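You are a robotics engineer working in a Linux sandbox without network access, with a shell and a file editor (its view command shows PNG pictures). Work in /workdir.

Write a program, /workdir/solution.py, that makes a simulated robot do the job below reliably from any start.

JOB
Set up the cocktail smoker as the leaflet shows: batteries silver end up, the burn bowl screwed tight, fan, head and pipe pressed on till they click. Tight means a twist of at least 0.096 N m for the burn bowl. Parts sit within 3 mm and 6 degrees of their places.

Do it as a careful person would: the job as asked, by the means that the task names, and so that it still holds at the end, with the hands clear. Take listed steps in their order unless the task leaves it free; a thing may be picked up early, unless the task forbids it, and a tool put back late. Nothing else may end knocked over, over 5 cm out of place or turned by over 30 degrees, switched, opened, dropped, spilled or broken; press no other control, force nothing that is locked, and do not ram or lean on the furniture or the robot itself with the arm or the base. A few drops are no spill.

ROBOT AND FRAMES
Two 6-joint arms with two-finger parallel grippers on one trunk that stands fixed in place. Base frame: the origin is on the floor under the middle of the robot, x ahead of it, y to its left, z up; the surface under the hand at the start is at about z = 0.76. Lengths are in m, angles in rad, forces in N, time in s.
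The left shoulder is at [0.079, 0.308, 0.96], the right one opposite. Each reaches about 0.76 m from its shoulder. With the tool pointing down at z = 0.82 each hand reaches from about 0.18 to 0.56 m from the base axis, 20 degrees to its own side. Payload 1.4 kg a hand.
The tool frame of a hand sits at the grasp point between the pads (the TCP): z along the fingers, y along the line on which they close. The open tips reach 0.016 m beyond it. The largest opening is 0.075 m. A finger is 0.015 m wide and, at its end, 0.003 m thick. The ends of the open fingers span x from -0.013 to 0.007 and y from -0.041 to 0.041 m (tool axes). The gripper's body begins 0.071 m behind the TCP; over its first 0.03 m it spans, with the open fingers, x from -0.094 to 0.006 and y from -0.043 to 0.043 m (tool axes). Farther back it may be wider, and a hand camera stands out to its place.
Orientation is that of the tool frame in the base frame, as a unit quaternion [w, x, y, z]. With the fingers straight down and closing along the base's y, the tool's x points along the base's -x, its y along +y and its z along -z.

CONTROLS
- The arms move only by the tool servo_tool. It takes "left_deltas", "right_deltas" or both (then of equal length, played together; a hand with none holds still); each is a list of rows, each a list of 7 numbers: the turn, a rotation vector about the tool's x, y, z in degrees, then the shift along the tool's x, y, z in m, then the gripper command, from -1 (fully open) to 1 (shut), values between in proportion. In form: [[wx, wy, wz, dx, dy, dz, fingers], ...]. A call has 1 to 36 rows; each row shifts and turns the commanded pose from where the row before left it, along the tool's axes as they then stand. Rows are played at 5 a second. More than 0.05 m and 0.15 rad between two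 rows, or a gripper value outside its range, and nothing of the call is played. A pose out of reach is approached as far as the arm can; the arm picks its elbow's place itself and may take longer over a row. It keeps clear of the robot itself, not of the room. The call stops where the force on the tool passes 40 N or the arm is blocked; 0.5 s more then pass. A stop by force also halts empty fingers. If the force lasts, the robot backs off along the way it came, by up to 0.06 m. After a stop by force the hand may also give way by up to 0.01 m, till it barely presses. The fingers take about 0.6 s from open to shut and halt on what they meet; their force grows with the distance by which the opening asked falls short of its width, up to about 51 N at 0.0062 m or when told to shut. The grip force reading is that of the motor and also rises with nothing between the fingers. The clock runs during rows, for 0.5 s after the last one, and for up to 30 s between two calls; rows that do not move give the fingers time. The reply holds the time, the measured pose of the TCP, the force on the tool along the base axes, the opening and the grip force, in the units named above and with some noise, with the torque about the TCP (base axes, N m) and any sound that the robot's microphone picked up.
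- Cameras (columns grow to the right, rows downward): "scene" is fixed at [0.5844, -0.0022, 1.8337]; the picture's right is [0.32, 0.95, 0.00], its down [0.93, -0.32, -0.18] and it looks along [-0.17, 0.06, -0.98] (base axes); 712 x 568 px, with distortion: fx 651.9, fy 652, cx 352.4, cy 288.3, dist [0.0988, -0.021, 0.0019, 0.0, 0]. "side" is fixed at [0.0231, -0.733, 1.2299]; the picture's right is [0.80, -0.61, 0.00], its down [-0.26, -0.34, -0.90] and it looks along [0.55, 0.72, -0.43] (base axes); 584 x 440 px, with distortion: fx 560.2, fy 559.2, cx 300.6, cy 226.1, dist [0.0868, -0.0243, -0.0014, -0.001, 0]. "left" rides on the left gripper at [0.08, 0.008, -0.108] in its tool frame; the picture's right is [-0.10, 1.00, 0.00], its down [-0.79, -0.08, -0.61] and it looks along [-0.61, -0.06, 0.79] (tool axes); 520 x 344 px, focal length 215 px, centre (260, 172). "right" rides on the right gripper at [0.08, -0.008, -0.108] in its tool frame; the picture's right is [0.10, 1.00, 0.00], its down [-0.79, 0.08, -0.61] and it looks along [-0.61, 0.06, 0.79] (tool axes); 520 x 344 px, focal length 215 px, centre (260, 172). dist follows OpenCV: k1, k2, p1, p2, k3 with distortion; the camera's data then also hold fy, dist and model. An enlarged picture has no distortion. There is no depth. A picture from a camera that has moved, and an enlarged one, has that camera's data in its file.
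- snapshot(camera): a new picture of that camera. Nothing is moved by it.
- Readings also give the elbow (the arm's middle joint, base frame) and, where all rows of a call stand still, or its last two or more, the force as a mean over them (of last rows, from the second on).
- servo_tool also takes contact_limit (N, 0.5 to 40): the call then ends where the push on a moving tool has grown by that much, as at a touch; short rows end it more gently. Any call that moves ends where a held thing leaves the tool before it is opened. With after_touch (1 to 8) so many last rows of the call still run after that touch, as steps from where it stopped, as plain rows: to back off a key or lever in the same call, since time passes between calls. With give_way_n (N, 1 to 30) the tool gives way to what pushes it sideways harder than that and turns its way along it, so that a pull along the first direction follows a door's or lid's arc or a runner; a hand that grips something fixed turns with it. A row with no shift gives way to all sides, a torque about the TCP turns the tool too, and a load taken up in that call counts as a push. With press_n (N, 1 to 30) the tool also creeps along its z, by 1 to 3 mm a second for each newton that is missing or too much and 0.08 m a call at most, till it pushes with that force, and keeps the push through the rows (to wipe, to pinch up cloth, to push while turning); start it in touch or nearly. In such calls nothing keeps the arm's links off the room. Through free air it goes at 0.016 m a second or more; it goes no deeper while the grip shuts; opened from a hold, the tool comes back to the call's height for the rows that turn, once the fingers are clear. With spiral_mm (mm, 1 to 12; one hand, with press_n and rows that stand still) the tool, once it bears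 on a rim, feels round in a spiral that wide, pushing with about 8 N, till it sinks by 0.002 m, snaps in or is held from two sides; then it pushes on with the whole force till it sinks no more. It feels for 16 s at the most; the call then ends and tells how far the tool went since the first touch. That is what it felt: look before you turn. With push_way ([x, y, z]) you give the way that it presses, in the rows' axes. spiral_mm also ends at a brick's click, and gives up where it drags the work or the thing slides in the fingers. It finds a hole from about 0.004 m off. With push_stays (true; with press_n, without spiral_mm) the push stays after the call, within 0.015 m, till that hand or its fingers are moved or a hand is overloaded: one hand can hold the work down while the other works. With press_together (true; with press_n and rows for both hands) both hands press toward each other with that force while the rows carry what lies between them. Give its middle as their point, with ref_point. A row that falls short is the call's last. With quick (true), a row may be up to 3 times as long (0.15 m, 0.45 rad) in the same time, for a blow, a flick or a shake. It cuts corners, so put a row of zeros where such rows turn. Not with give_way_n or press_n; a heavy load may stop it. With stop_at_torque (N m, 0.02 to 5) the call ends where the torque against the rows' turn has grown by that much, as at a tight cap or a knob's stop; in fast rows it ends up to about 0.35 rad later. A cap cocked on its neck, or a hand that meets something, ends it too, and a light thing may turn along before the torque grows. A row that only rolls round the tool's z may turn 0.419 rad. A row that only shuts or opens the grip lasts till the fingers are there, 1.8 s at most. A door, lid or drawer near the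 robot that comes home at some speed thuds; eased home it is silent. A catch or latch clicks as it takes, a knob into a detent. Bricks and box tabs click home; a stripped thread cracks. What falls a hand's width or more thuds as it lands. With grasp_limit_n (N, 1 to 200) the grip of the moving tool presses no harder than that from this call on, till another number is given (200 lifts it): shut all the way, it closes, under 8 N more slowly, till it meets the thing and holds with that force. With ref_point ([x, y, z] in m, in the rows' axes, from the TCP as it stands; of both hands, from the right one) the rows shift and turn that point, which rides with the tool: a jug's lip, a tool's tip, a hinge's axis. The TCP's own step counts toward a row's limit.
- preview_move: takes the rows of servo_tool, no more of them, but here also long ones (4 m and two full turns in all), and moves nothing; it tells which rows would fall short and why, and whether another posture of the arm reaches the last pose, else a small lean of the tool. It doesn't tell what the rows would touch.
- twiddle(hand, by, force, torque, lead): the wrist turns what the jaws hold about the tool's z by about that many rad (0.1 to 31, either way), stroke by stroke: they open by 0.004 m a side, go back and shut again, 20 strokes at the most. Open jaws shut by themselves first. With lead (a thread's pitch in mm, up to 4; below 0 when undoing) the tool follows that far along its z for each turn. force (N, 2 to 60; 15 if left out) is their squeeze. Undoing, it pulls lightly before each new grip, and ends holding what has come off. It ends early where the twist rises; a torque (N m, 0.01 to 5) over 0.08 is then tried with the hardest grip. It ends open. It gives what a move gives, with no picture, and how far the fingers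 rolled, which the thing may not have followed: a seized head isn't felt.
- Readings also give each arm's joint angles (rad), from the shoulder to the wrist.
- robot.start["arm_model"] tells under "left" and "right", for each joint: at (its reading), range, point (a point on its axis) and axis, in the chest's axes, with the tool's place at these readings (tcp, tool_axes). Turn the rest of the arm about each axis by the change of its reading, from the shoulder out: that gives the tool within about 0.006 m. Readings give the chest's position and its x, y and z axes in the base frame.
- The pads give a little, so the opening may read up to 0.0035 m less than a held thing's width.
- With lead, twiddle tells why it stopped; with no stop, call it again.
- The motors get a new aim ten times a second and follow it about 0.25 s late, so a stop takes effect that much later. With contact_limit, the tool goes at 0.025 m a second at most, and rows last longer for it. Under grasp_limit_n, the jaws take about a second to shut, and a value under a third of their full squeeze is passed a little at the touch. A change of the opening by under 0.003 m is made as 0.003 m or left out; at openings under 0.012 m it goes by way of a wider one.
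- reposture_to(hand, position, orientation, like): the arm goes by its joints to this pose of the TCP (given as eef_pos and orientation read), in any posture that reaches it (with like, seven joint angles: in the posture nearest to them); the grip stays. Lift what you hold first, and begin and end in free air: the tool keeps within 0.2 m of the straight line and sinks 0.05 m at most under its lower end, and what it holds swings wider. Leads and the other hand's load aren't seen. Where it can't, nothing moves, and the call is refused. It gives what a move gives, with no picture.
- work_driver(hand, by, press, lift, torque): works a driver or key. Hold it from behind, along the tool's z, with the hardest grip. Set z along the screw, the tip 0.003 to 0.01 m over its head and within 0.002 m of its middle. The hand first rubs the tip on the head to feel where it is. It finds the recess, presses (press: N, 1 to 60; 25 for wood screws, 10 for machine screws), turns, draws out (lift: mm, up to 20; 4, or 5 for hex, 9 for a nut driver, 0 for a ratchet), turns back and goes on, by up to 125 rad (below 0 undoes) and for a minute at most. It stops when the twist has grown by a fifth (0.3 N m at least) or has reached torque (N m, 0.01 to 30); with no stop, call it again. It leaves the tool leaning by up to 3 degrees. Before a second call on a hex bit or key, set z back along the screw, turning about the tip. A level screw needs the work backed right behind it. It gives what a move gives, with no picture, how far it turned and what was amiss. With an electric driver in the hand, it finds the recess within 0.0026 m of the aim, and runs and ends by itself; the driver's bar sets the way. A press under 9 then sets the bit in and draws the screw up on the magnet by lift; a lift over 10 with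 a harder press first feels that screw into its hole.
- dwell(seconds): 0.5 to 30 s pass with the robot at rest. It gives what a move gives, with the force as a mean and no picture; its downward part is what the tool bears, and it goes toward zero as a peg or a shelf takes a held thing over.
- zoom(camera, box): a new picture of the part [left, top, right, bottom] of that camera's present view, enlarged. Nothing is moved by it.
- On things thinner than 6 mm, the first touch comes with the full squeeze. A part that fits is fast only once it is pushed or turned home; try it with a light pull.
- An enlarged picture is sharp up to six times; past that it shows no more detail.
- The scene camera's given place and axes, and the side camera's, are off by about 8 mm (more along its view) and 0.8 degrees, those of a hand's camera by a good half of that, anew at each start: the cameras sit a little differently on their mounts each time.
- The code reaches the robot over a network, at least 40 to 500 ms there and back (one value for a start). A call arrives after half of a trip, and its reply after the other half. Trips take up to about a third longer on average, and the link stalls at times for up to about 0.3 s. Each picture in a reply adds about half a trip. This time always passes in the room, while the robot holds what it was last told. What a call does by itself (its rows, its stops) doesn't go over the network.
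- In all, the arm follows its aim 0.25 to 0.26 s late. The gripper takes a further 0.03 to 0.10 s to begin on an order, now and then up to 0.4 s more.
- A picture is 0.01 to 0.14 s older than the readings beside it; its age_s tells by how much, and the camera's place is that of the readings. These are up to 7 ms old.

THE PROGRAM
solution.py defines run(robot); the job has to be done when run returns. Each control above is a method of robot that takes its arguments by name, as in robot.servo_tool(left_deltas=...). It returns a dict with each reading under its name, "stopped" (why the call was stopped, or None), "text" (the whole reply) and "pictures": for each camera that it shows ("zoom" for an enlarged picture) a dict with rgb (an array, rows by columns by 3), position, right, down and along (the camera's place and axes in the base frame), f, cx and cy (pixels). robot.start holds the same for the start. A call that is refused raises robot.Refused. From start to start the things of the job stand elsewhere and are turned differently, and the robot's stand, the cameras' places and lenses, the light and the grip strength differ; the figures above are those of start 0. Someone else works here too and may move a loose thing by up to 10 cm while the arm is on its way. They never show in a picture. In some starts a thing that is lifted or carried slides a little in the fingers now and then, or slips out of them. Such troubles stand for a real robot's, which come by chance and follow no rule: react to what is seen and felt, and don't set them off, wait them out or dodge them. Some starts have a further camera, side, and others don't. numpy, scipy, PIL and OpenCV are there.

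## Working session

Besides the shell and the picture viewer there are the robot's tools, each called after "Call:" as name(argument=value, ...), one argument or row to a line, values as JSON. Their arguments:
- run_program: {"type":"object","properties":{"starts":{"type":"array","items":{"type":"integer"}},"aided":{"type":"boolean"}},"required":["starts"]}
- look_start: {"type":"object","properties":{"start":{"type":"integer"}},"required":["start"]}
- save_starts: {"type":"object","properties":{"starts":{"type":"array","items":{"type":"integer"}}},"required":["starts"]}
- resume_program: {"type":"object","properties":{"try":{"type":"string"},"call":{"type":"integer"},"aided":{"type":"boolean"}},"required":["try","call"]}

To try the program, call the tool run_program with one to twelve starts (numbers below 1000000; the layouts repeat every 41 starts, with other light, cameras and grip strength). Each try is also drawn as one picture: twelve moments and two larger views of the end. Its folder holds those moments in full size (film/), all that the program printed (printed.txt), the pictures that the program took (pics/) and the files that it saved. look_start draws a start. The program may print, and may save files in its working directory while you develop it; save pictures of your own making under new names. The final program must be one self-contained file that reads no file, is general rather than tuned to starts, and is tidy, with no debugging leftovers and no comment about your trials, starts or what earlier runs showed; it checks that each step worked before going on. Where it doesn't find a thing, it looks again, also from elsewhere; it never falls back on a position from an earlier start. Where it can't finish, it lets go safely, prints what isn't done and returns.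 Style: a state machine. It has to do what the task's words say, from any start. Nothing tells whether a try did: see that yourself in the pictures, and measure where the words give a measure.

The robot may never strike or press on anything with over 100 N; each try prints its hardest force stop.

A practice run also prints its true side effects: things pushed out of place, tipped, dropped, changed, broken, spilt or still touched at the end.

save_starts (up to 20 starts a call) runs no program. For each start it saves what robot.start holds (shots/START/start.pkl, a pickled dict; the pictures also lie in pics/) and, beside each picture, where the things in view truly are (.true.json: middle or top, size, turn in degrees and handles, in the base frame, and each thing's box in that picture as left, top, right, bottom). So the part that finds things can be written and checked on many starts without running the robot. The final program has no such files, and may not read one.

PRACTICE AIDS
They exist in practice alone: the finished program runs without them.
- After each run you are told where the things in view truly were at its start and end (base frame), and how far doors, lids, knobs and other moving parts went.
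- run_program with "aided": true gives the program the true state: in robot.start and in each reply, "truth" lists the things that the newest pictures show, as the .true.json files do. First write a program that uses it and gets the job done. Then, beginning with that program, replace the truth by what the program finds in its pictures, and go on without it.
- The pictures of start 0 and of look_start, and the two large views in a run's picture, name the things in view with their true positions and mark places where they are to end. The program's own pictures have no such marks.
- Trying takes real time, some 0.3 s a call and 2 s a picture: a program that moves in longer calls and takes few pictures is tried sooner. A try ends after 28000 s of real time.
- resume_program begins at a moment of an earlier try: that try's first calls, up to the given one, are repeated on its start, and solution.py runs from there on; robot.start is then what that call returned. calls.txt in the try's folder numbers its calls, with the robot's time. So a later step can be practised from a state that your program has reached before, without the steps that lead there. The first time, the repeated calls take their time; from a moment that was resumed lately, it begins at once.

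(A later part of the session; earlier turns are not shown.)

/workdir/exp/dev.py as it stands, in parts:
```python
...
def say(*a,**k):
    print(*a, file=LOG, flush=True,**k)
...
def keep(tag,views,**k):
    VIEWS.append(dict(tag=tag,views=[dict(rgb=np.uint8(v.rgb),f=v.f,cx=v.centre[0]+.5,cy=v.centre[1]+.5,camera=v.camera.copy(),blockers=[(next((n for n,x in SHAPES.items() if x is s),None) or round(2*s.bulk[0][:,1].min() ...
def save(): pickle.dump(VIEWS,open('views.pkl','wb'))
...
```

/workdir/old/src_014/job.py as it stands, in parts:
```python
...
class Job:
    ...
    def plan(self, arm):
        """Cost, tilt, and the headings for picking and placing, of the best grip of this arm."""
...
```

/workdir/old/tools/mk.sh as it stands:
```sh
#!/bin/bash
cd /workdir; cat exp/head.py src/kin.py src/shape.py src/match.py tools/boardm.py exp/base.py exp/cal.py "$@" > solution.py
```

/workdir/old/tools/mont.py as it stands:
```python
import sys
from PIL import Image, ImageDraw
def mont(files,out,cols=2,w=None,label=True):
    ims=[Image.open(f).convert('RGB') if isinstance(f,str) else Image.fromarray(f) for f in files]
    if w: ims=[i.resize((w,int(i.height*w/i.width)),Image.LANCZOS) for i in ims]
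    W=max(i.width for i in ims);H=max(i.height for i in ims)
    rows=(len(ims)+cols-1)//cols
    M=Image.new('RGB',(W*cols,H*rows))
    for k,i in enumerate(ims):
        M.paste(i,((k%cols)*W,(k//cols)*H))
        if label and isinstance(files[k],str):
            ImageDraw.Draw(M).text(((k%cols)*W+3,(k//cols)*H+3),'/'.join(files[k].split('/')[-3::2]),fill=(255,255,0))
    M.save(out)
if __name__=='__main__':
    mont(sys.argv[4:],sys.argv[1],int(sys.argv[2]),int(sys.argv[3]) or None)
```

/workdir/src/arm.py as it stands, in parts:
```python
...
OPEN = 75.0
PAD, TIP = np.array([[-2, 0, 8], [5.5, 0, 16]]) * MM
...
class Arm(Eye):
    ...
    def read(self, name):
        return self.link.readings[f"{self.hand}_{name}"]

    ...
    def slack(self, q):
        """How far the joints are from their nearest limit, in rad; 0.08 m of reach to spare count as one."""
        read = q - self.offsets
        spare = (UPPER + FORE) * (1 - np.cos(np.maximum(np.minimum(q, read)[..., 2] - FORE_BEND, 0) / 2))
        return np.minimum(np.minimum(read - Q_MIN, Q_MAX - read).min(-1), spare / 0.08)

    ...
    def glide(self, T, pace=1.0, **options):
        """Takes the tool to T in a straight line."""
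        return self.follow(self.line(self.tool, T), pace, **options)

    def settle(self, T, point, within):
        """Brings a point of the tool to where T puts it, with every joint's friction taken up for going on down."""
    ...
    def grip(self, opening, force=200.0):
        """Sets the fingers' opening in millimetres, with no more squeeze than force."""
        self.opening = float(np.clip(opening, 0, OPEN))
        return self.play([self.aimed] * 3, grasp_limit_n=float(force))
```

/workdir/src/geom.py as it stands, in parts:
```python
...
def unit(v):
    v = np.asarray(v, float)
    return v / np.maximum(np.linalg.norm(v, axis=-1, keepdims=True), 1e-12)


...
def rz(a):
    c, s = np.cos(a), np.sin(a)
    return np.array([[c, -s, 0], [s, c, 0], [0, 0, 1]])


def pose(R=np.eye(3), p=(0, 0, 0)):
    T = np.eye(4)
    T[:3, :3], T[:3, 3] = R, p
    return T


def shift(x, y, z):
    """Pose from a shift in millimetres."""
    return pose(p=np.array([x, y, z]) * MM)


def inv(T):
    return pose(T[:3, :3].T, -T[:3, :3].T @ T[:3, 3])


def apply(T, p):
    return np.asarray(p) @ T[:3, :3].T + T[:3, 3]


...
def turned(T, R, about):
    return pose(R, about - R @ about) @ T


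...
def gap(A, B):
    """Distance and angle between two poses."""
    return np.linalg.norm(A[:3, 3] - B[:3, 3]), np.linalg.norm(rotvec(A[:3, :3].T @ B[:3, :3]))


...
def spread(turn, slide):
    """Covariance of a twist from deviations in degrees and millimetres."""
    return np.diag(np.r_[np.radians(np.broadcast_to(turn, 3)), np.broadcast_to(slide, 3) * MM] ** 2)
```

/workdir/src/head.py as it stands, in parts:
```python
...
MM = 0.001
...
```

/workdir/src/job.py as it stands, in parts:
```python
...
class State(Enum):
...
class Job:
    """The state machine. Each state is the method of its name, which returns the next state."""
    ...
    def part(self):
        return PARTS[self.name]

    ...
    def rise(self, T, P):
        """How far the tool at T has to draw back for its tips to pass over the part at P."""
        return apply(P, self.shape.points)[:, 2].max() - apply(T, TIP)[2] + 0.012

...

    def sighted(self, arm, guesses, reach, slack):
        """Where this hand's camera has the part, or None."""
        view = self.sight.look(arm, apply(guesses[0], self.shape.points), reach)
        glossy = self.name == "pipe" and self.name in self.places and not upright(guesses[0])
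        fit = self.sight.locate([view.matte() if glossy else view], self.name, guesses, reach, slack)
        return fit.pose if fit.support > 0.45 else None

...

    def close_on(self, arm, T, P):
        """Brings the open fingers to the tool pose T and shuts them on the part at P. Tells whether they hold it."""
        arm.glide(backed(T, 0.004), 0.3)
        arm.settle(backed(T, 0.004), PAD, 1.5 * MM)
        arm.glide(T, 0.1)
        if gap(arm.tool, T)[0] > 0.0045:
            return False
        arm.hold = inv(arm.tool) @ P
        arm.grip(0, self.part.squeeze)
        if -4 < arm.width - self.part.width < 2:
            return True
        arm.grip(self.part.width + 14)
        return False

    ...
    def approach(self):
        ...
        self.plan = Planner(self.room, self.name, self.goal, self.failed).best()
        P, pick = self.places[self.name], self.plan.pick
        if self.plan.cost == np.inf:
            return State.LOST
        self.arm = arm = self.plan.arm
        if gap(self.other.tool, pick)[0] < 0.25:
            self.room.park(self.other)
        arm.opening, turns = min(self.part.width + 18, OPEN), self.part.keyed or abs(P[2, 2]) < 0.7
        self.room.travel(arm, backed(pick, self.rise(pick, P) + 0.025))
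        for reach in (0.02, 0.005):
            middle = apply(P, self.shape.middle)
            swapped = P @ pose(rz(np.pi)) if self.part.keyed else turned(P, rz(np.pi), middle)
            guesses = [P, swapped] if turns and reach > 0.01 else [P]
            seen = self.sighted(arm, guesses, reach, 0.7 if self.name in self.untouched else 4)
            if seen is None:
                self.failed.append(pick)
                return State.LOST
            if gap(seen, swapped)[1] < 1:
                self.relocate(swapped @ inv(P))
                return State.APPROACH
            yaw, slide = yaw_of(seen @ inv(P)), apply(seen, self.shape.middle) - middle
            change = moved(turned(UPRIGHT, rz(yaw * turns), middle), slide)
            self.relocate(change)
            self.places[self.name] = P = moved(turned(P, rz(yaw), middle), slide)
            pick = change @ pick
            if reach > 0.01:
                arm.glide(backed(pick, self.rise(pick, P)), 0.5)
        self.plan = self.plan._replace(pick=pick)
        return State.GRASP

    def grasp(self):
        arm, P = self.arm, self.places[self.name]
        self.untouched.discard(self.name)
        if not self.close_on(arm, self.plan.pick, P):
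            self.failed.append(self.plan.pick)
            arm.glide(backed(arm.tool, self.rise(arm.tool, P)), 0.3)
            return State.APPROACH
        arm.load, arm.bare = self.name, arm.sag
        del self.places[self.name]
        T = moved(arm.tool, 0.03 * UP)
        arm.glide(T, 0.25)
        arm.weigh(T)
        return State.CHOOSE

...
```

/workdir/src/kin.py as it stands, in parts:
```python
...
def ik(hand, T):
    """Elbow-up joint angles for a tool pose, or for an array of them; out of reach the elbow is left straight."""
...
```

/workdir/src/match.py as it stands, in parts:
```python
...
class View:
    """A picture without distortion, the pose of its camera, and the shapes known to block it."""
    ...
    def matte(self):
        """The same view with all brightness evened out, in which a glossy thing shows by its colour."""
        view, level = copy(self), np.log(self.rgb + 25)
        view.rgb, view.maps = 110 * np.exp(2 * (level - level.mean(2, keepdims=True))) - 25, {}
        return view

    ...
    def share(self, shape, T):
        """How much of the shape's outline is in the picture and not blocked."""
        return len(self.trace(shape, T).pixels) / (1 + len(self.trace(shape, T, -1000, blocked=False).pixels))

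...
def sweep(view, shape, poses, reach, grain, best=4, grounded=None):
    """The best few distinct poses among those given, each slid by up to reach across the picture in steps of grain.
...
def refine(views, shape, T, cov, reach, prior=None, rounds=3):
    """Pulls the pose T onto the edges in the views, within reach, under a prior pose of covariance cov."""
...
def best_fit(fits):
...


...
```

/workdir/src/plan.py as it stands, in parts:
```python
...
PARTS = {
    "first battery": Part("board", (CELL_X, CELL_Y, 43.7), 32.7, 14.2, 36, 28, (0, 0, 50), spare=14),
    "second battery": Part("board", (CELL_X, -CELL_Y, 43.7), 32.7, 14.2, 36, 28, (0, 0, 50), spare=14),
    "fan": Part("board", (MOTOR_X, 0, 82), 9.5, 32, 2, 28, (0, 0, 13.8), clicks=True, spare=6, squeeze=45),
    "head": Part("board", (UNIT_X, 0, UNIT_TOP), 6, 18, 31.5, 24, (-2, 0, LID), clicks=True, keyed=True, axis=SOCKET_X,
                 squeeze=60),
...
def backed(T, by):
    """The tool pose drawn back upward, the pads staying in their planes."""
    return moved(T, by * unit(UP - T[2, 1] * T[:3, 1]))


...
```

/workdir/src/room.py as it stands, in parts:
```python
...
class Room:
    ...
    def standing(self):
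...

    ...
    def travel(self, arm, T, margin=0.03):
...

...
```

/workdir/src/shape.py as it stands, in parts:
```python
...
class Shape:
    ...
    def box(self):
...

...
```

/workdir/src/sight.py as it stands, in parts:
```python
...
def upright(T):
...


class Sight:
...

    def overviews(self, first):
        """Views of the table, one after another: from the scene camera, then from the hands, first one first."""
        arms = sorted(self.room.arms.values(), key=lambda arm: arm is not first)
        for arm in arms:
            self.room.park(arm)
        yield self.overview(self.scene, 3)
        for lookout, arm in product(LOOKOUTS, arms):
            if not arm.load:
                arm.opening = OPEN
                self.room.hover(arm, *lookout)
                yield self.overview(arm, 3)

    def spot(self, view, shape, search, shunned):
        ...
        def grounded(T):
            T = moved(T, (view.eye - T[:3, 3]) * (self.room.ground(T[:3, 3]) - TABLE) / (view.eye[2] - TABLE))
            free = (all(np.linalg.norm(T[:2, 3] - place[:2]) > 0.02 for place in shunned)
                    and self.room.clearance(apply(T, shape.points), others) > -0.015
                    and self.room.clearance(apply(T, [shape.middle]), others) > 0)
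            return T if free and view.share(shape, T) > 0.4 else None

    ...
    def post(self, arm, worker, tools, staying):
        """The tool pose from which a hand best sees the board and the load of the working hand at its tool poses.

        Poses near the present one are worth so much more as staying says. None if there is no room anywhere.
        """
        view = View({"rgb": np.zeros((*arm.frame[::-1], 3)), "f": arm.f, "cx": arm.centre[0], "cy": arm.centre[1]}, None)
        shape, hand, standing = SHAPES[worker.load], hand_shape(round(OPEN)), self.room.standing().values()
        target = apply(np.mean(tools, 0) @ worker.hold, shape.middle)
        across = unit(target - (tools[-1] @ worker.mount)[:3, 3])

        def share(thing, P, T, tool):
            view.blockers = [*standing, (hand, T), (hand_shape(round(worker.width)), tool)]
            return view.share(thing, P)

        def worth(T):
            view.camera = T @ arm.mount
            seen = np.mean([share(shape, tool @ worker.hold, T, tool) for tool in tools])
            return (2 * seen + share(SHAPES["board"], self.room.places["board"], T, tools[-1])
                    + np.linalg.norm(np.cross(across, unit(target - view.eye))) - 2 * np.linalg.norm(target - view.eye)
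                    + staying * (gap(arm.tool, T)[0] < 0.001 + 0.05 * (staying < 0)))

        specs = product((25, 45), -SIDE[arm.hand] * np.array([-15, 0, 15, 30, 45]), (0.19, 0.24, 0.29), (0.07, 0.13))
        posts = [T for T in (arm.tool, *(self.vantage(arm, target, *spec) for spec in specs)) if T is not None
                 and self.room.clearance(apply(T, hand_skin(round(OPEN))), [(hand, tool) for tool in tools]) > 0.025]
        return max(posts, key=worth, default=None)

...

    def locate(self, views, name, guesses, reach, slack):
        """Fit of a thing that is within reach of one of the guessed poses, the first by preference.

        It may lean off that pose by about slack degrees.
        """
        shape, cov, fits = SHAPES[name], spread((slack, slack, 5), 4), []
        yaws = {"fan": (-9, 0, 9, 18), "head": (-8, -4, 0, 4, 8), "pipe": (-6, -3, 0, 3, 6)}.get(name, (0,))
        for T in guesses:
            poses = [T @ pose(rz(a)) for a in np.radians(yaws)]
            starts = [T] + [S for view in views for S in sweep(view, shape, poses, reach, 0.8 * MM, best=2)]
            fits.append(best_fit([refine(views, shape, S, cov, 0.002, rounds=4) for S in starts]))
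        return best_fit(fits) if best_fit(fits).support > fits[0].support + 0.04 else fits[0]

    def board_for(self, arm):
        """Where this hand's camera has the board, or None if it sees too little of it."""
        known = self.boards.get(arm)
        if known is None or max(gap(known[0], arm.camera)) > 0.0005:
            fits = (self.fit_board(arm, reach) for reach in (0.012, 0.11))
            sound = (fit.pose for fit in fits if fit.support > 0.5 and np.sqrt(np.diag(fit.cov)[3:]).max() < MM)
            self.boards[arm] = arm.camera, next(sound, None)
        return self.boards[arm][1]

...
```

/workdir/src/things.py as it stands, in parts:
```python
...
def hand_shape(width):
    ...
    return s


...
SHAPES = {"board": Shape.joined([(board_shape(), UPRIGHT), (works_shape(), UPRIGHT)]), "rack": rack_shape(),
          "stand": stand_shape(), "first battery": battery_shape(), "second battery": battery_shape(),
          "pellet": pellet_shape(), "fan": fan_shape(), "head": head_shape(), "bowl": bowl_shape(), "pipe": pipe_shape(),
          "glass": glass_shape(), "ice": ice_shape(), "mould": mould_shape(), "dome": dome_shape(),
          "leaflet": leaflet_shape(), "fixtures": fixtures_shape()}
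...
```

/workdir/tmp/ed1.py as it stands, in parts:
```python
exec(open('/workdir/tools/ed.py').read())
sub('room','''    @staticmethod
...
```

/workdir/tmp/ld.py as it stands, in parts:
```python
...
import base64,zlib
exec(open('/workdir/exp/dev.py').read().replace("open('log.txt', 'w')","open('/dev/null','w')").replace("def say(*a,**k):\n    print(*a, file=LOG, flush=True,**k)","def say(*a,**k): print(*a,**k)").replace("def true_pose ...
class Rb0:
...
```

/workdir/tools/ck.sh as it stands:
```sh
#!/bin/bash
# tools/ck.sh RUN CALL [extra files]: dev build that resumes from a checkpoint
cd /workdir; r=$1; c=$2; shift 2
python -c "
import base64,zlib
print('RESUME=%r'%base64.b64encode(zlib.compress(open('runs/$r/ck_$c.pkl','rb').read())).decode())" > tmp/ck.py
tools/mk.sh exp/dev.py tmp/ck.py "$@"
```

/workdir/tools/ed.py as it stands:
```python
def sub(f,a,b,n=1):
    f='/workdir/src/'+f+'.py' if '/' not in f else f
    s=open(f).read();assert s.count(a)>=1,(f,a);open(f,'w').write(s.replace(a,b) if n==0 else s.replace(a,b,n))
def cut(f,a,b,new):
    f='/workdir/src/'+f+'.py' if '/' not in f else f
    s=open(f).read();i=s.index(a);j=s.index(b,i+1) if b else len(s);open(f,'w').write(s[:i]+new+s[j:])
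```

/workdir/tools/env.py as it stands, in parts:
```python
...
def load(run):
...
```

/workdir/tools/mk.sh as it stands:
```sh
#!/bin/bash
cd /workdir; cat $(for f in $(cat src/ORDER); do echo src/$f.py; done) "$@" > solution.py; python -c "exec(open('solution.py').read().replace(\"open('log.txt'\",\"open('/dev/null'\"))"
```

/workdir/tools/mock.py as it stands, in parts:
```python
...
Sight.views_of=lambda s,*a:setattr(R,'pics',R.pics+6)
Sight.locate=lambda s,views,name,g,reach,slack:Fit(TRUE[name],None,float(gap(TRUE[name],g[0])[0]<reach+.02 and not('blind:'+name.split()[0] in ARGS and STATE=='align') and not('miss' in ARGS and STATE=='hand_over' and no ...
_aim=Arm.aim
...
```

View /workdir/tmp/a.png

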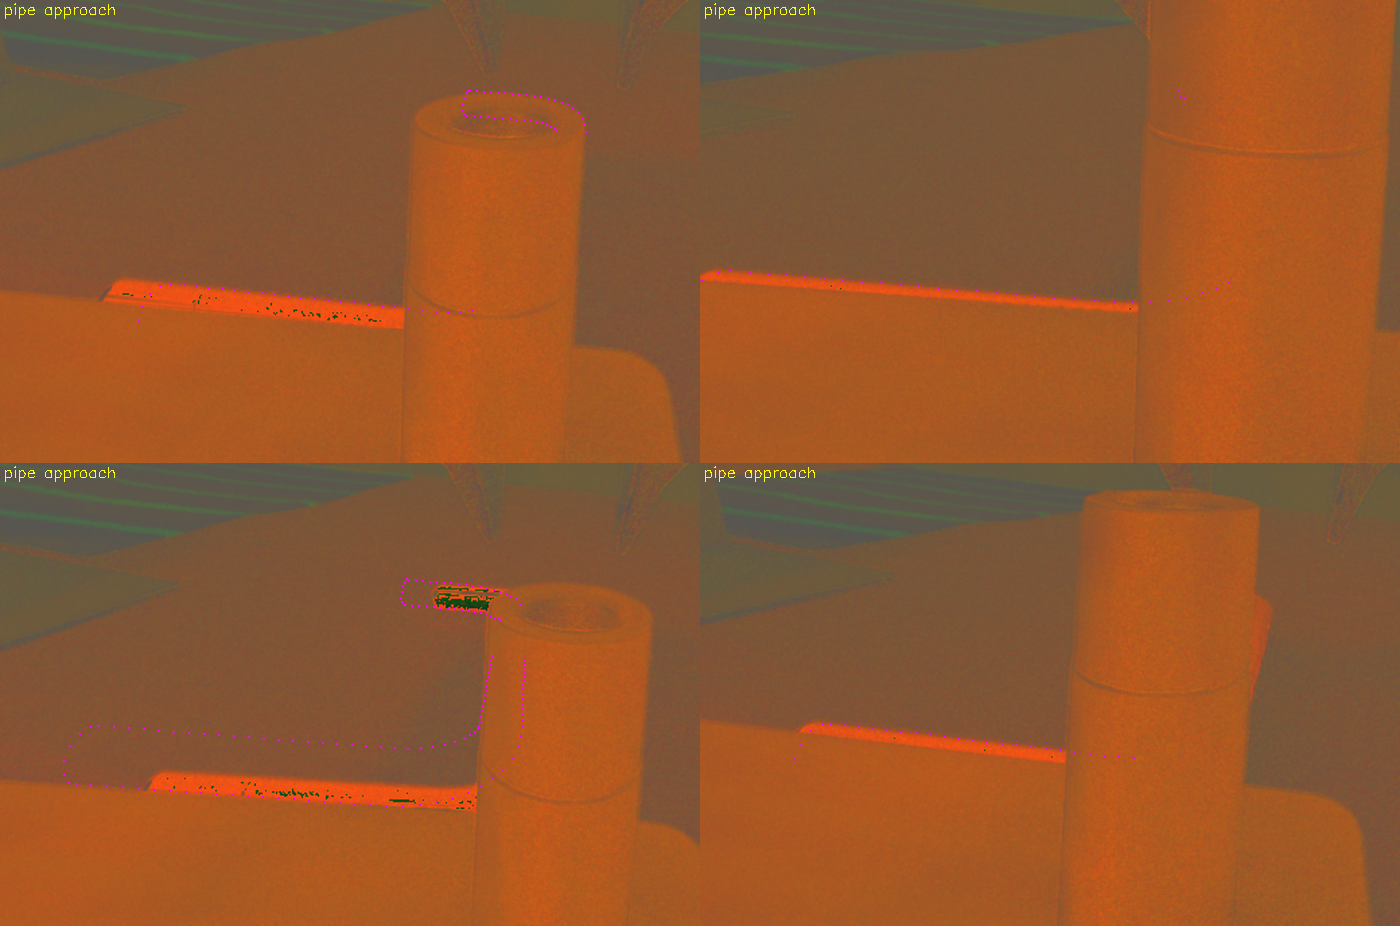

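```bash
cd /workdir && cat > tmp/t9.py <<'EOF'
exec(open('/workdir/tools/env.py').read())
for run in ('022_start3','025_start5','026_start6','026_start7','026_start8','027_start6'):
  print(run,*['%s %.2f'%(e['tag'][:3],e['views'][0].share(SHAPES[e['fits'][0][0]],e['fits'][0][1])) for e in load(run) if 'approach' in e['tag']])
EOF
python tmp/t9.py
```

```text
022_start3 fir 0.70 fir 0.79 sec 0.79 sec 0.79 fan 0.99 fan 0.99 hea 0.96 hea 0.99 bow 0.99 bow 0.99 pel 0.84 pel 0.75 gla 0.99 gla 0.99 ice 0.90 ice 0.86 dom 0.73 dom 0.76 pip 0.57 pip 0.56 pip 0.90 pip 0.91 pip 0.94 pip 0.90
025_start5 hea 0.96 hea 0.99 hea 0.97 hea 0.99 dom 0.77 dom 0.87 pip 0.80 pip 0.80
026_start6 fir 0.80 fir 0.75 sec 0.73 sec 0.75 fan 0.99 fan 0.99 hea 0.88 hea 0.99 bow 0.99 bow 0.99 pel 0.98 pel 0.98 gla 0.99 gla 0.99 ice 0.88 ice 0.92 dom 0.72 dom 0.79 pip 0.53 pip 0.52 pip 0.77 pip 0.26 pip 0.23
026_start7 fir 0.71 fir 0.73 sec 0.86 sec 0.72 fan 0.99 fan 0.99 hea 0.92 hea 0.99 bow 0.99 bow 0.99 pel 0.98 pel 0.98 gla 0.99 gla 0.99 ice 0.98 ice 0.98 dom 0.78 dom 0.86 pip 0.57 pip 0.54
026_start8 fir 0.72 fir 0.74 sec 0.74 sec 0.72 fan 0.99 fan 0.99 hea 0.87 hea 0.99 bow 0.99 bow 0.99 pel 0.98 pel 0.98 gla 0.99 gla 0.99 ice 0.98 ice 0.98 dom 0.70 dom 0.75 pip 0.75 pip 0.74
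027_start6 pip 0.40 pip 0.22 pip 0.99 pip 0.18 pip 0.34 pip 0.38 pip 0.21 pip 0.50 pip 0.79 pip 0.72 pip 0.80 pip 0.74 pip 0.81 pip 0.74 pip 0.82 pip 0.71 pip 0.79 pip 0.73
```

```bash
cd /workdir && cat > tmp/e.py <<'EOF'
exec(open('/workdir/tools/ed.py').read())
sub('sight','''    def overviews(self, first):''','''    def prospect(self, arm, T, *hands):
        """The view, without a picture, that a hand would have at the tool pose T, past these other hands."""
        view = View({"rgb": np.zeros((*arm.frame[::-1], 0)), "f": arm.f, "cx": arm.centre[0], "cy": arm.centre[1]},
                    T @ arm.mount)
        view.blockers = [*self.room.standing().values(), *hands]
        return view

    def overviews(self, first):''')
cut('sight','''        view = View({"rgb": np.zeros((*arm.frame[::-1], 3))''','''        specs = product((25, 45)''','''        shape, hand = SHAPES[worker.load], hand_shape(round(OPEN))
        target = apply(np.mean(tools, 0) @ worker.hold, shape.middle)
        across = unit(target - (tools[-1] @ worker.mount)[:3, 3])

        def worth(T):
            views = [self.prospect(arm, T, (hand, T), (hand_shape(round(worker.width)), tool)) for tool in tools]
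            seen = sum(view.share(shape, tool @ worker.hold) for view, tool in zip(views, tools))
            ray = target - views[0].eye
            return (seen + views[-1].share(SHAPES["board"], self.room.places["board"])
                    + np.linalg.norm(np.cross(across, unit(ray))) - 2 * np.linalg.norm(ray)
                    + staying * (gap(arm.tool, T)[0] < 0.001 + 0.05 * (staying < 0)))

''')
sub('sight','''            free = (all(np.linalg.norm(T[:2, 3] - place[:2]) > 0.02 for place in shunned)''','''            free = (all(np.linalg.norm(T[:2, 3] - place[:2]) > max(0.7 * shape.box[1, 0], 0.02) for place in shunned)''')
cut('sight','''    def locate(self''','''    def board_for''','''    def locate(self, views, name, guesses, reach, slack, lies=False):
        """Fit of a thing that is within reach of one of the guessed poses, the first by preference.

        It may lean off that pose by about slack degrees. If it lies on something, it is about as high as guessed.
        """
        shape, cov, fits = SHAPES[name], spread((slack, slack, 5), 4), []
        yaws = np.radians({"fan": (-9, 0, 9, 18), "head": (-8, -4, 0, 4, 8), "pipe": (-6, -3, 0, 3, 6)}.get(name, (0,)))
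        for T in guesses:
            poses = [T @ pose(rz(a)) for a in yaws]
            if lies:
                poses += [turned(T, rz(a), apply(T, shape.middle)) for a in (-0.12, -0.06, 0.06, 0.12)]
            starts = [T] + [S for view in views for S in sweep(view, shape, poses, reach, 0.8 * MM, 2, copy if lies else None)]
            fits.append(best_fit([refine(views, shape, S, cov, 0.002, rounds=4) for S in starts]))
        return best_fit(fits) if best_fit(fits).support > fits[0].support + 0.04 else fits[0]

''')
sub('job','''        glossy = self.name == "pipe" and self.name in self.places and not upright(guesses[0])
        fit = self.sight.locate([view.matte() if glossy else view], self.name, guesses, reach, slack)
''','''        lies = self.name in self.places and not upright(guesses[0])
        fit = self.sight.locate([view.matte() if lies and self.name == "pipe" else view], self.name, guesses, reach, slack, lies)
''')
cut('job','''    def close_on(''','''        arm.hold = inv(arm.tool) @ P
        arm.grip(0, self''','''    def close_on(self, arm, T, P, deeper=0.0):
        """Brings the open fingers to the tool pose T and shuts them on the part at P. Tells whether they hold it.

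        They go on by deeper, unless they meet the table first.
        """
        arm.glide(backed(T, 0.004), 0.3)
        arm.settle(backed(T, 0.004), PAD, 1.5 * MM)
        arm.glide(backed(T, -deeper), 0.1)
        if gap(arm.tool, T)[0] > 0.0045 + deeper:
            return False
''')
sub('job','''        if not self.close_on(arm, self.plan.pick, P):''','''        if not self.close_on(arm, self.plan.pick, P, 0 if upright(P) else 0.004):''')
sub('job','''        self.room.travel(arm, backed(pick, self.rise(pick, P) + 0.025))
        for reach''','''        starts = [backed(pick, self.rise(pick, P) + up) for up in (0.025, 0.055, 0.085, 0.115)]
        self.room.travel(arm, max(starts, key=lambda T: min(self.showing(T, P), 0.6)))
        for reach''')
sub('job','''            if reach > 0.01:
                arm.glide(backed(pick, self.rise(pick, P)), 0.5)
''','''            if reach > 0.01:
                arm.glide(backed(pick, self.rise(pick, P)), 0.5)
            if self.showing(arm.tool, P) < 0.45:
                break
''')
sub('job','''    def sighted(self''','''    def showing(self, T, P):
        """How much of the part at P the working hand's camera would see from the tool pose T."""
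        view = self.sight.prospect(self.arm, T, (hand_shape(round(self.arm.opening)), T))
        return view.share(self.shape, P) if self.arm.slack(ik(self.arm.hand, T)) > 0.05 else 0

    def sighted(self''')
sub('/workdir/exp/dev.py','np.uint8(v.rgb)','np.uint8(v.rgb.clip(0,255))')
EOF
python tmp/e.py; cat > exp/drop.py <<'EOF'

DROP=list(PARTS);DROPPED=set()
_grasp=Job.grasp
def grasp(j):
    r=_grasp(j)
    if j.arm.load and j.name in DROP and j.name not in DROPPED:
        DROPPED.add(j.name);say('  DROP',j.name);a=j.arm;n=a.load;a.load=None
        a.grip(j.part.width+4);a.grip(0);a.load=n
    return r
Job.grasp=grasp
_give=Job.give_up
def give_up(j):
    _give(j);n=j.todo.pop(0);j.places[n]=j.places[PARTS[n].base]@shift(*PARTS[n].seat)
    j.visits,j.failed,j.misses,j.clicked=Counter(),[],[],False
    return State.CHOOSE
Job.give_up=give_up
_lost=Job.lost
Job.lost=lambda j:(_lost(j),State.GIVE_UP)[j.visits[State.LOST]>4]
EOF
tools/mk.sh exp/dev.py && timeout 550 python tools/mock.py 5 drop:first| tail -12 | cut -c1-250; tools/ck.sh 026_start6 587
```

```text
find calibrate Traceback (most recent call last):
  File "/workdir/tools/mock.py", line 83, in <module>
    t0=time.time();J.run();print(R.r['t'],R.pics,'cpu',time.time()-t0)
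                   ~~~~~^^
  File "job.py", line 56, in run
  File "/workdir/tools/mock.py", line 60, in g
    STATE=n;r=f(j)
              ~^^^
  File "job.py", line 278, in approach
  File "job.py", line 152, in sighted
TypeError: <lambda>() takes 6 positional arguments but 7 were given
```

```bash
cd /workdir && grep -n "locate" tools/mock.py; sed -i 's/reach,slack:/reach,slack,lies=0:/' tools/mock.py; timeout 550 python tools/mock.py 5 drop:first| tail -12 | cut -c1-250
```

```text
52:Sight.locate=lambda s,views,name,g,reach,slack:Fit(TRUE[name],None,float(gap(TRUE[name],g[0])[0]<reach+.02 and not('blind:'+name.split()[0] in ARGS and STATE=='align') and not('miss' in ARGS and STATE=='hand_over' and not J.visits[State.PUT_DOWN])),0,0)
lost find 
first battery t=49 ('right', '12.4', '(-16 25)', '(-56 35)') ('(106 41)', '(-49 63)'): approach grasp hand_over [ 0.41 -0.21  0.93] (72 45) 60 carry align insert press release check 
second battery t=136 ('right', '4.8', '(-9 25)', '(14 25)') None: approach grasp [tight right 6 at 25/26 first battery] [array([0.35, 0.06, 0.93]), array([ 0.51, -0.27,  0.86])] [0.35 0.06 0.93] (-39 45) 60 carry align insert press release check 
fan t=191 ('right', '2.9', '(-5 15)', '(14 15)') None: approach grasp [0.35 0.01 0.94] (-26 45) 53 carry align insert press release check 
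head t=230 ('right', '4.0', '(13 25)', '(24 25)') None: approach grasp [0.35 0.01 0.94] (-26 45) 48 carry align insert press release check 
bowl t=267 ('right', '2.0', '(-23 20)', '(24 20)') None: approach grasp [0.35 0.01 0.94] (-26 45) 60 carry align insert thread screw screw screw screw screw screw screw screw screw tighten tighten tighten release check 
pellet t=434 ('right', '3.3', '(-9 20)', '(24 20)') None: approach grasp [0.35 0.01 0.94] (-26 45) 60 carry align insert press release check 
glass t=471 ('left', '2.3', '(-22 20)', '(-26 20)') None: approach grasp [ 0.4  -0.07  0.9 ] (53 45) 60 carry align insert release check 
ice t=504 ('left', '2.6', '(10 20)', '(-26 20)') None: approach grasp [ 0.4  -0.07  0.9 ] (53 45) 60 carry align insert release check 
dome t=536 ('left', '2.9', '(-2 30)', '(-26 30)') None: approach grasp [ 0.4  -0.07  0.9 ] (53 45) 60 carry align insert release check 
pipe t=569 ('right', '13.9', '(5 48)', '(-6 40)') ('(-4 62)', '(-108 49)'): approach grasp [tight right 7 at 0/65 fixtures] [array([0.2 , 0.44, 1.08]), array([ 0.66, -0.37,  0.88])] hand_over [ 0.28 -0.15  1.  ] (34 45) 46 carry align insert press re
finish 656.3999999999988 230 cpu 52.35333251953125
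```

```bash
cd /workdir && tools/ck.sh 026_start6 587
```

```text
(no output)
```

Call:
resume_program(
  try="026_start6",
  call=587,
)

```text
start 6: the program ran to its end; ended at 1561 s after 437 calls; force stops 0; side effects: sm oak on the floor; picture: runs/028_start6/film.png
truly, at the start (base frame, m): battery middle [0.54, -0.213, 0.799], turned -104.0 degrees; battery middle [0.528, -0.263, 0.799], turned -104.0 degrees; oak pellet middle [0.515, -0.314, 0.789], turned -104.0 degrees; rocks glass middle [0.392, 0.179, 0.792], turned -124.0 degrees; ice ball middle [0.444, 0.276, 0.783], turned -106.0 degrees; smoke dome middle [0.573, 0.319, 0.825], turned -113.0 degrees; fan wheel middle [0.412, -0.068, 0.767], turned -80.0 degrees; smoker head middle [0.389, -0.259, 0.782], turned -88.0 degrees; burn bowl middle [0.35, -0.329, 0.773], turned -81.0 degrees; smoke pipe middle [0.644, -0.307, 0.815], turned 101.0 degrees; parts holder middle [0.528, -0.263, 0.774], turned -104.0 degrees; smoker board middle [0.539, 0.034, 0.806], turned -92.0 degrees; ice mould middle [0.444, 0.276, 0.765], turned -106.0 degrees; parts holder middle [0.644, -0.308, 0.791], turned -79.0 degrees
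truly, at the end (base frame, m): battery middle [0.548, -0.029, 0.829], turned -72.0 degrees; battery middle [0.527, -0.028, 0.829], turned -85.0 degrees; oak pellet middle [0.244, -0.013, 0.008], turned -94.0 degrees; rocks glass middle [0.541, 0.096, 0.812], turned -126.0 degrees; ice ball middle [0.544, 0.096, 0.81], turned -119.0 degrees; smoke dome middle [0.562, 0.095, 0.85], turned -136.0 degrees; fan wheel middle [0.536, -0.06, 0.849], turned -110.0 degrees; smoker head middle [0.387, -0.042, 0.786], turned -77.0 degrees; burn bowl middle [0.408, -0.056, 0.777], turned 84.0 degrees; smoke pipe middle [0.422, 0.043, 0.775], turned -86.0 degrees; saucer middle [0.194, -0.804, 0.93], turned 178.0 degrees; ice mould middle [0.444, 0.276, 0.765], turned -106.0 degrees
Not done: pipe
```

```bash
cd /workdir; python tools/sum.py 028; cut -c1-190 runs/028_start6/log.txt | head -110
```

```text
# 028_start6
  'pipe' t773 FIND@587 a@598 (right 42.3 (11 45) (-51 41)) (relay ([-5.1  -1.42 80.45]) (-82 45)) 0.56 0.60 g hand_over 0.83 0.78 c align MOVED[4.2 1.4 -0.3|-3.3 3.9 4.4] MOVED[0.6 0.5 1.3|-4.4 3.6 -1.3] x4 0.61/2(-0.1 0.2 22.9) i p r check 0.48/2(-1.4 -2.6 -4.2) a@675 (left 5.6 (-27 45) (-25 42))  0.87 0.80 g !['heard: pop'] c align MOVED[-3.4 -1.9 1.4|3.8 -7.5 -3.9] x1 0.38/2(7.5 -0.3 41.6) PUT_DOWN@696 a@702 (left 9.8 (80 10) (47 41)) (relay ([35.1  -1.42 80.45]) (42 57)) 0.85 0.83 g hand_over 0.76 0.76 c align MOVED[-1.3 -0.3 0.2|6.7 -2.9 2.3] x3 0.67/2(0.9 0.4 21.4) i 0.71/2(-0.8 3.6 14.9) align x4 0.63/2(0.8 0.4 22.5) i 0.68/2(-0.7 3.5 13.5) align MOVED[-1.2 -3.3 -4.6|2.2 1.5 -3.4] x3 0.68/2(-0.8 -0.4 27.4) i p !stopped in row 6 (right hand): the arm was blocked; the comm !['heard: thud, thud, thud, thud'] r check 0.31/2(2.0 3.2 7.7) 0.29/2(-1.7 -4.9 10.3) LOST@849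 FIND@849 a@860 (left 19.6 (12 35) (69 48)) (relay ([35.66 -0.48 79.33]) (110 45)) 0.11 LOST@862 FIND@862 a@873 (left 22.6 (12 35) (69 48)) (relay ([35.66 -0.48 79.33]) (110 45)) 0.12 LOST@875 FIND@875 !['right hand out of reach, approached as far as the arm can: BACK_OFF@897 FIND@899 a@930 (left 41.6 (-78 30) (21 42)) (relay ([34.19 -2.61 81.1 ]) (82 25)) 0.40 LOST@932 FIND@932 a@963 (left 42.3 (-79 25) (21 42)) (relay ([34.19 -2.61 81.1 ]) (82 25)) 0.46 g hand_over LOST@975 FIND@976 a@986 (left 15.7 (-77 15) (-2 80)) (relay ([27.   -4.92 78.87]) (104 34)) 0.59 a@988 (right 5.7 (36 42) (21 42))  0.39 LOST@991 FIND@991 a@1001 (right 14.4 (87 31) (-2 50)) (relay ([27.   -3.83 81.21]) (-105 26)) 0.66 0.56 g unsettled a@1011 (left 15.7 (13 10) (50 63)) (relay ([35.66 -1.08 78.91]) (10 70)) 0.44 LOST@1014 FIND@1014 GIVE_UP@1024 FINISH@1024 B:
== find ['pipe'] t 773.0 real 2 call 587
  spot Search(span=360, step=5, grain=2, least=0.55) 0.60 96 [ 728.17 -302.95  759.65] 11
  spot Search(span=360, step=5, grain=2, least=0.55) 0.85 106 [ 746.78 -313.82  759.88] 10
  spot Search(span=360, step=5, grain=2, least=0.55) 0.87 129 [ 747.05 -314.31  759.24] -169
== approach ['pipe'] t 778.8 real 21 call 598
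  plan ('right', '42.3', '(11 45)', '(-51 41)') ('relay', array([-5.1 , -1.42, 80.45]), '(-82 45)')
  locate pipe 0.56 72 moved [2.1 2.7 4.6 deg | -2.5 -0.1 1.5 mm] 1
  locate pipe 0.60 48 moved [1.7 0.6 1.2 deg | 3.8 2.0 -2.9 mm] 1
== grasp ['pipe'] t 798.2 real 38 call 602
  settle True [ 0.02 -0.86  1.41]
  grip (0, 60) 8.5 51.3
== hand_over ['pipe'] t 807.5 real 47 call 607
  locate pipe 0.83 140 moved [-0.7 -2.0 0.0 deg | 12.7 -0.0 -6.7 mm] 1
  locate pipe 0.78 138 moved [-0.3 0.1 -0.1 deg | 1.0 -0.5 -1.2 mm] 1
  settle True [ 0.63  1.24 -0.46]
  grip (0, 60) 8.8 50.7
  grip (23.9,) 23.5 0.0
== carry ['pipe'] t 836.8 real 85 call 619
== align ['pipe'] t 847.4 real 99 call 621
  set board [544.2   29.34 761.2 ] -92.0
  locate pipe 0.67 223 moved [4.2 1.4 -0.3 deg | -3.3 3.9 4.4 mm] goal [3.7 1.9 0.4 deg | -10.9 2.8 39.7 mm] 2
  settle True [-0.1   0.11 -1.93]
  locate pipe 0.59 175 moved [0.8 0.6 0.3 deg | -2.5 2.5 0.2 mm] goal [0.7 0.6 0.3 deg | -2.6 2.4 20.8 mm] 2
  settle True [-0.46  0.04 -0.08]
  locate pipe 0.66 181 moved [0.6 0.5 1.3 deg | -4.4 3.6 -1.3 mm] goal [0.5 0.5 1.5 deg | -4.4 3.1 21.1 mm] 2
  settle True [-0.36  0.13  0.15]
  locate pipe 0.61 185 moved [0.6 0.1 -0.4 deg | 0.1 0.5 0.3 mm] goal [0.7 0.1 -0.3 deg | -0.1 0.2 22.9 mm] 2
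== insert ['pipe'] t 866.7 real 135 call 652
    play [0.7 -0.0 -0.2 deg | -2.2 2.5 9.4 mm] F [-2.57  0.94  0.08] M [-0.01, -0.07, 0.02] w 8.5
    play [1.0 -0.3 -0.2 deg | 0.3 3.1 8.6 mm] F [0.2 0.7 1.6] M [-0.02, 0.05, 0.0] w 8.5
== press ['pipe'] t 872.2 real 145 call 654
    play [-1.0 0.6 -0.0 deg | -0.6 -2.7 -3.0 mm] F [-0.95  0.55  1.28] M [-0.04, -0.05, 0.01] w 8.5
    play [-0.8 0.2 1.0 deg | -4.8 -1.1 -9.0 mm] F [-0.13  1.97  8.55] M [-0.17, 0.04, -0.03] w 8.5
    play [-0.6 0.1 0.9 deg | -5.1 -1.6 -10.8 mm] F [-1.78  3.06 12.17] M [-0.29, 0.03, -0.03] w 8.5
    play [-0.7 0.2 1.2 deg | -5.8 -2.2 -12.8 mm] F [-1.52  3.04 17.83] M [-0.2, 0.14, -0.08] w 8.5
    play [-0.9 0.4 1.1 deg | -6.8 -3.4 -15.4 mm] F [-4.13  4.27 21.41] M [-0.26, -0.01, -0.19] w 8.5
    play [-1.5 0.7 1.1 deg | -8.1 -5.5 -23.0 mm] F [-4.93  4.47 24.08] M [-0.33, -0.11, -0.2] w 8.5
    play [-2.0 1.1 2.4 deg | -17.3 -6.6 -29.0 mm] F [-4.38  6.06 29.76] M [-0.39, -0.03, -0.12] w 8.5
    play [-1.9 1.1 2.4 deg | -17.3 -5.7 -30.6 mm] F [-5.29  7.09 35.9 ] M [-0.51, -0.06, -0.28] w 8.5
    play [1.5 -0.1 1.6 deg | -12.8 6.6 -13.1 mm] F [-4.9  5.3  3.3] M [-0.11, 0.14, -0.05] w 8.5
    play [0.6 1.1 1.7 deg | -13.1 6.2 -10.2 mm] F [-3.3  3.8 -0.6] M [0.09, -0.05, 0.07] w 8.5
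== release ['pipe'] t 891.6 real 201 call 664
  grip (17.9,) 18.4 0.2
== check ['pipe'] t 895.2 real 206 call 666
  grip (75.0,) 74.8 0.1
  locate pipe 0.48 227 moved [0.9 -3.8 0.9 deg | -1.4 -2.6 -4.2 mm] goal [0.9 -3.8 0.9 deg | -1.4 -2.6 -4.2 mm] 2
== approach ['pipe'] t 896.8 real 211 call 675
  plan ('left', '5.6', '(-27 45)', '(-25 42)') None
  locate pipe 0.87 102 moved [-3.2 -2.8 0.7 deg | 3.6 2.2 -6.3 mm] 1
  locate pipe 0.80 108 moved [-2.1 -3.8 0.1 deg | 4.1 0.5 -1.1 mm] 1
== grasp ['pipe'] t 919.8 real 245 call 679
  settle True [-0.46 -0.38 -1.11]
  grip (0, 60) 11.2 50.9
   !! left None ['heard: pop']
== carry ['pipe'] t 932.6 real 264 call 686
== align ['pipe'] t 936.9 real 275 call 688
  set board [543.27  28.29 761.31] -92.1
  locate pipe 0.38 251 moved [-3.4 -1.9 1.4 deg | 3.8 -7.5 -3.9 mm] goal [-1.7 -2.9 2.2 deg | 7.5 -0.3 41.6 mm] 2
== put_down ['pipe'] t 936.9 real 281 call 696
  grip (19.9,) 19.7 0.3
== approach ['pipe'] t 965.6 real 323 call 702
  plan ('left', '9.8', '(80 10)', '(47 41)') ('relay', array([35.1 , -1.42, 80.45]), '(42 57)')
  locate pipe 0.85 110 moved [-2.0 2.4 0.2 deg | -2.0 4.3 -20.5 mm] 1
  locate pipe 0.83 103 moved [-3.2 -0.3 0.8 deg | 2.1 -1.7 1.5 mm] 1
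== grasp ['pipe'] t 978.9 real 338 call 706
  settle True [1.14 0.73 1.84]
  grip (0, 60) 8.8 51.4
== hand_over ['pipe'] t 992.1 real 349 call 713
  locate pipe 0.76 134 moved [-0.2 1.7 0.4 deg | -12.0 -3.3 -8.9 mm] 1
  locate pipe 0.76 138 moved [0.1 0.3 -0.6 deg | -0.4 1.5 0.4 mm] 1
  settle True [0.02 0.53 0.09]
  grip (0, 60) 8.5 50.8
  grip (23.9,) 23.8 0.2
== carry ['pipe'] t 1021.4 real 384 call 726
== align ['pipe'] t 1033.7 real 400 call 728
  set board [542.43  36.33 761.57] -92.5
  locate pipe 0.71 225 moved [-1.3 -0.3 0.2 deg | 6.7 -2.9 2.3 mm] goal [-1.9 -1.2 0.9 deg | 16.4 -8.4 36.0 mm] 2
  settle True [-0.13 -0.33 -1.1 ]
  locate pipe 0.69 206 moved [1.6 -1.2 -2.9 deg | -1.6 0.8 0.6 mm] goal [1.5 -1.1 -2.8 deg | -1.3 0.7 22.0 mm] 2
  settle True [ 0.11 -0.23 -0.7 ]
  locate pipe 0.67 212 moved [-0.4 0.2 0.0 deg | 0.6 0.3 -0.4 mm] goal [-0.4 0.3 -0.1 deg | 0.9 0.4 21.4 mm] 2
== insert ['pipe'] t 1050.7 real 432 call 753
    play [0.1 0.4 -0.3 deg | -0.7 2.6 14.6 mm] F [-0.38  0.04  3.12] M [-0.1, 0.07, -0.02] w 8.5
  locate pipe 0.71 195 moved [0.0 -0.2 -0.7 deg | -0.2 0.9 0.3 mm] goal [0.1 0.2 -0.9 deg | -0.8 3.6 14.9 mm] 2
    play [0.4 0.5 -0.2 deg | -1.2 3.7 31.8 mm] F [-1.1 -0.8 -2.4] M [0.04, -0.03, 0.01] w 8.5
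== align ['pipe'] t 1058.2 real 449 call 763
  set board [542.49  35.63 763.25] -91.9
  locate pipe 0.68 215 moved [-0.0 -0.1 1.1 deg | 0.0 -1.5 -0.6 mm] goal [0.4 0.3 0.3 deg | -1.9 2.2 31.2 mm] 2
  settle True [-0.27  1.11  0.05]
  locate pipe 0.66 214 moved [-0.2 1.2 3.1 deg | 0.4 -2.5 3.0 mm] goal [-0.3 1.3 3.5 deg | -0.6 -2.8 25.6 mm] 2
  settle True [-0.46  0.92 -1.83]
  locate pipe 0.66 212 moved [0.1 0.7 0.7 deg | -1.2 -1.4 0.7 mm] goal [0.0 0.7 1.0 deg | -2.1 -1.9 21.4 mm] 2
  settle True [-0.48  0.28  0.49]
  locate pipe 0.63 211 moved [0.1 -0.4 -0.9 deg | 1.0 0.9 -0.5 mm] goal [0.2 -0.3 -1.1 deg | 0.8 0.4 22.5 mm] 2
== insert ['pipe'] t 1080.3 real 487 call 793
    play [0.9 0.2 -1.0 deg | -1.6 3.5 14.2 mm] F [-0.52 -0.23  3.41] M [-0.1, 0.09, 0.01] w 8.5
  locate pipe 0.68 203 moved [-1.1 -2.7 -2.6 deg | 1.0 -0.1 -0.7 mm] goal [-0.2 -2.5 -3.6 deg | -0.7 3.5 13.5 mm] 2
    play [1.2 0.3 -1.1 deg | -3.4 4.2 28.3 mm] F [-0.1  0.6 -1.3] M [0.02, -0.02, 0.04] w 8.5
== align ['pipe'] t 1087.8 real 503 call 803
  set board [542.75  35.36 762.65] -92.1
  locate pipe 0.71 210 moved [-1.2 -3.3 -4.6 deg | 2.2 1.5 -3.4 mm] goal [-0.0 -2.9 -5.5 deg | -1.5 5.5 24.9 mm] 2
  settle True [0.97 1.04 1.49]
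  locate pipe 0.67 218 moved [-0.5 0.2 0.1 deg | -1.0 -0.1 -0.1 mm] goal [-0.4 0.2 -0.0 deg | -2.0 0.9 23.9 mm] 2
  settle True [0.18 0.73 4.31]
  locate pipe 0.68 218 moved [0.2 -0.1 0.4 deg | -0.1 -0.5 0.6 mm] goal [0.4 0.1 0.9 deg | -0.8 -0.4 27.4 mm] 2
== insert ['pipe'] t 1103.8 real 531 call 825
    play [1.5 0.9 0.9 deg | -4.6 5.0 12.9 mm] F [0.69 1.15 3.15] M [-0.08, 0.0, -0.03] w 8.5
    play [2.1 1.2 0.4 deg | -7.7 6.7 12.8 mm] F [-1.9 -0.6  1.1] M [-0.05, 0.01, 0.0] w 8.5
== press ['pipe'] t 1110.0 real 541 call 827
    play [1.2 0.4 0.1 deg | -5.0 3.3 11.1 mm] F [-0.28 -0.12  3.03] M [-0.08, -0.09, 0.0] w 8.5
```

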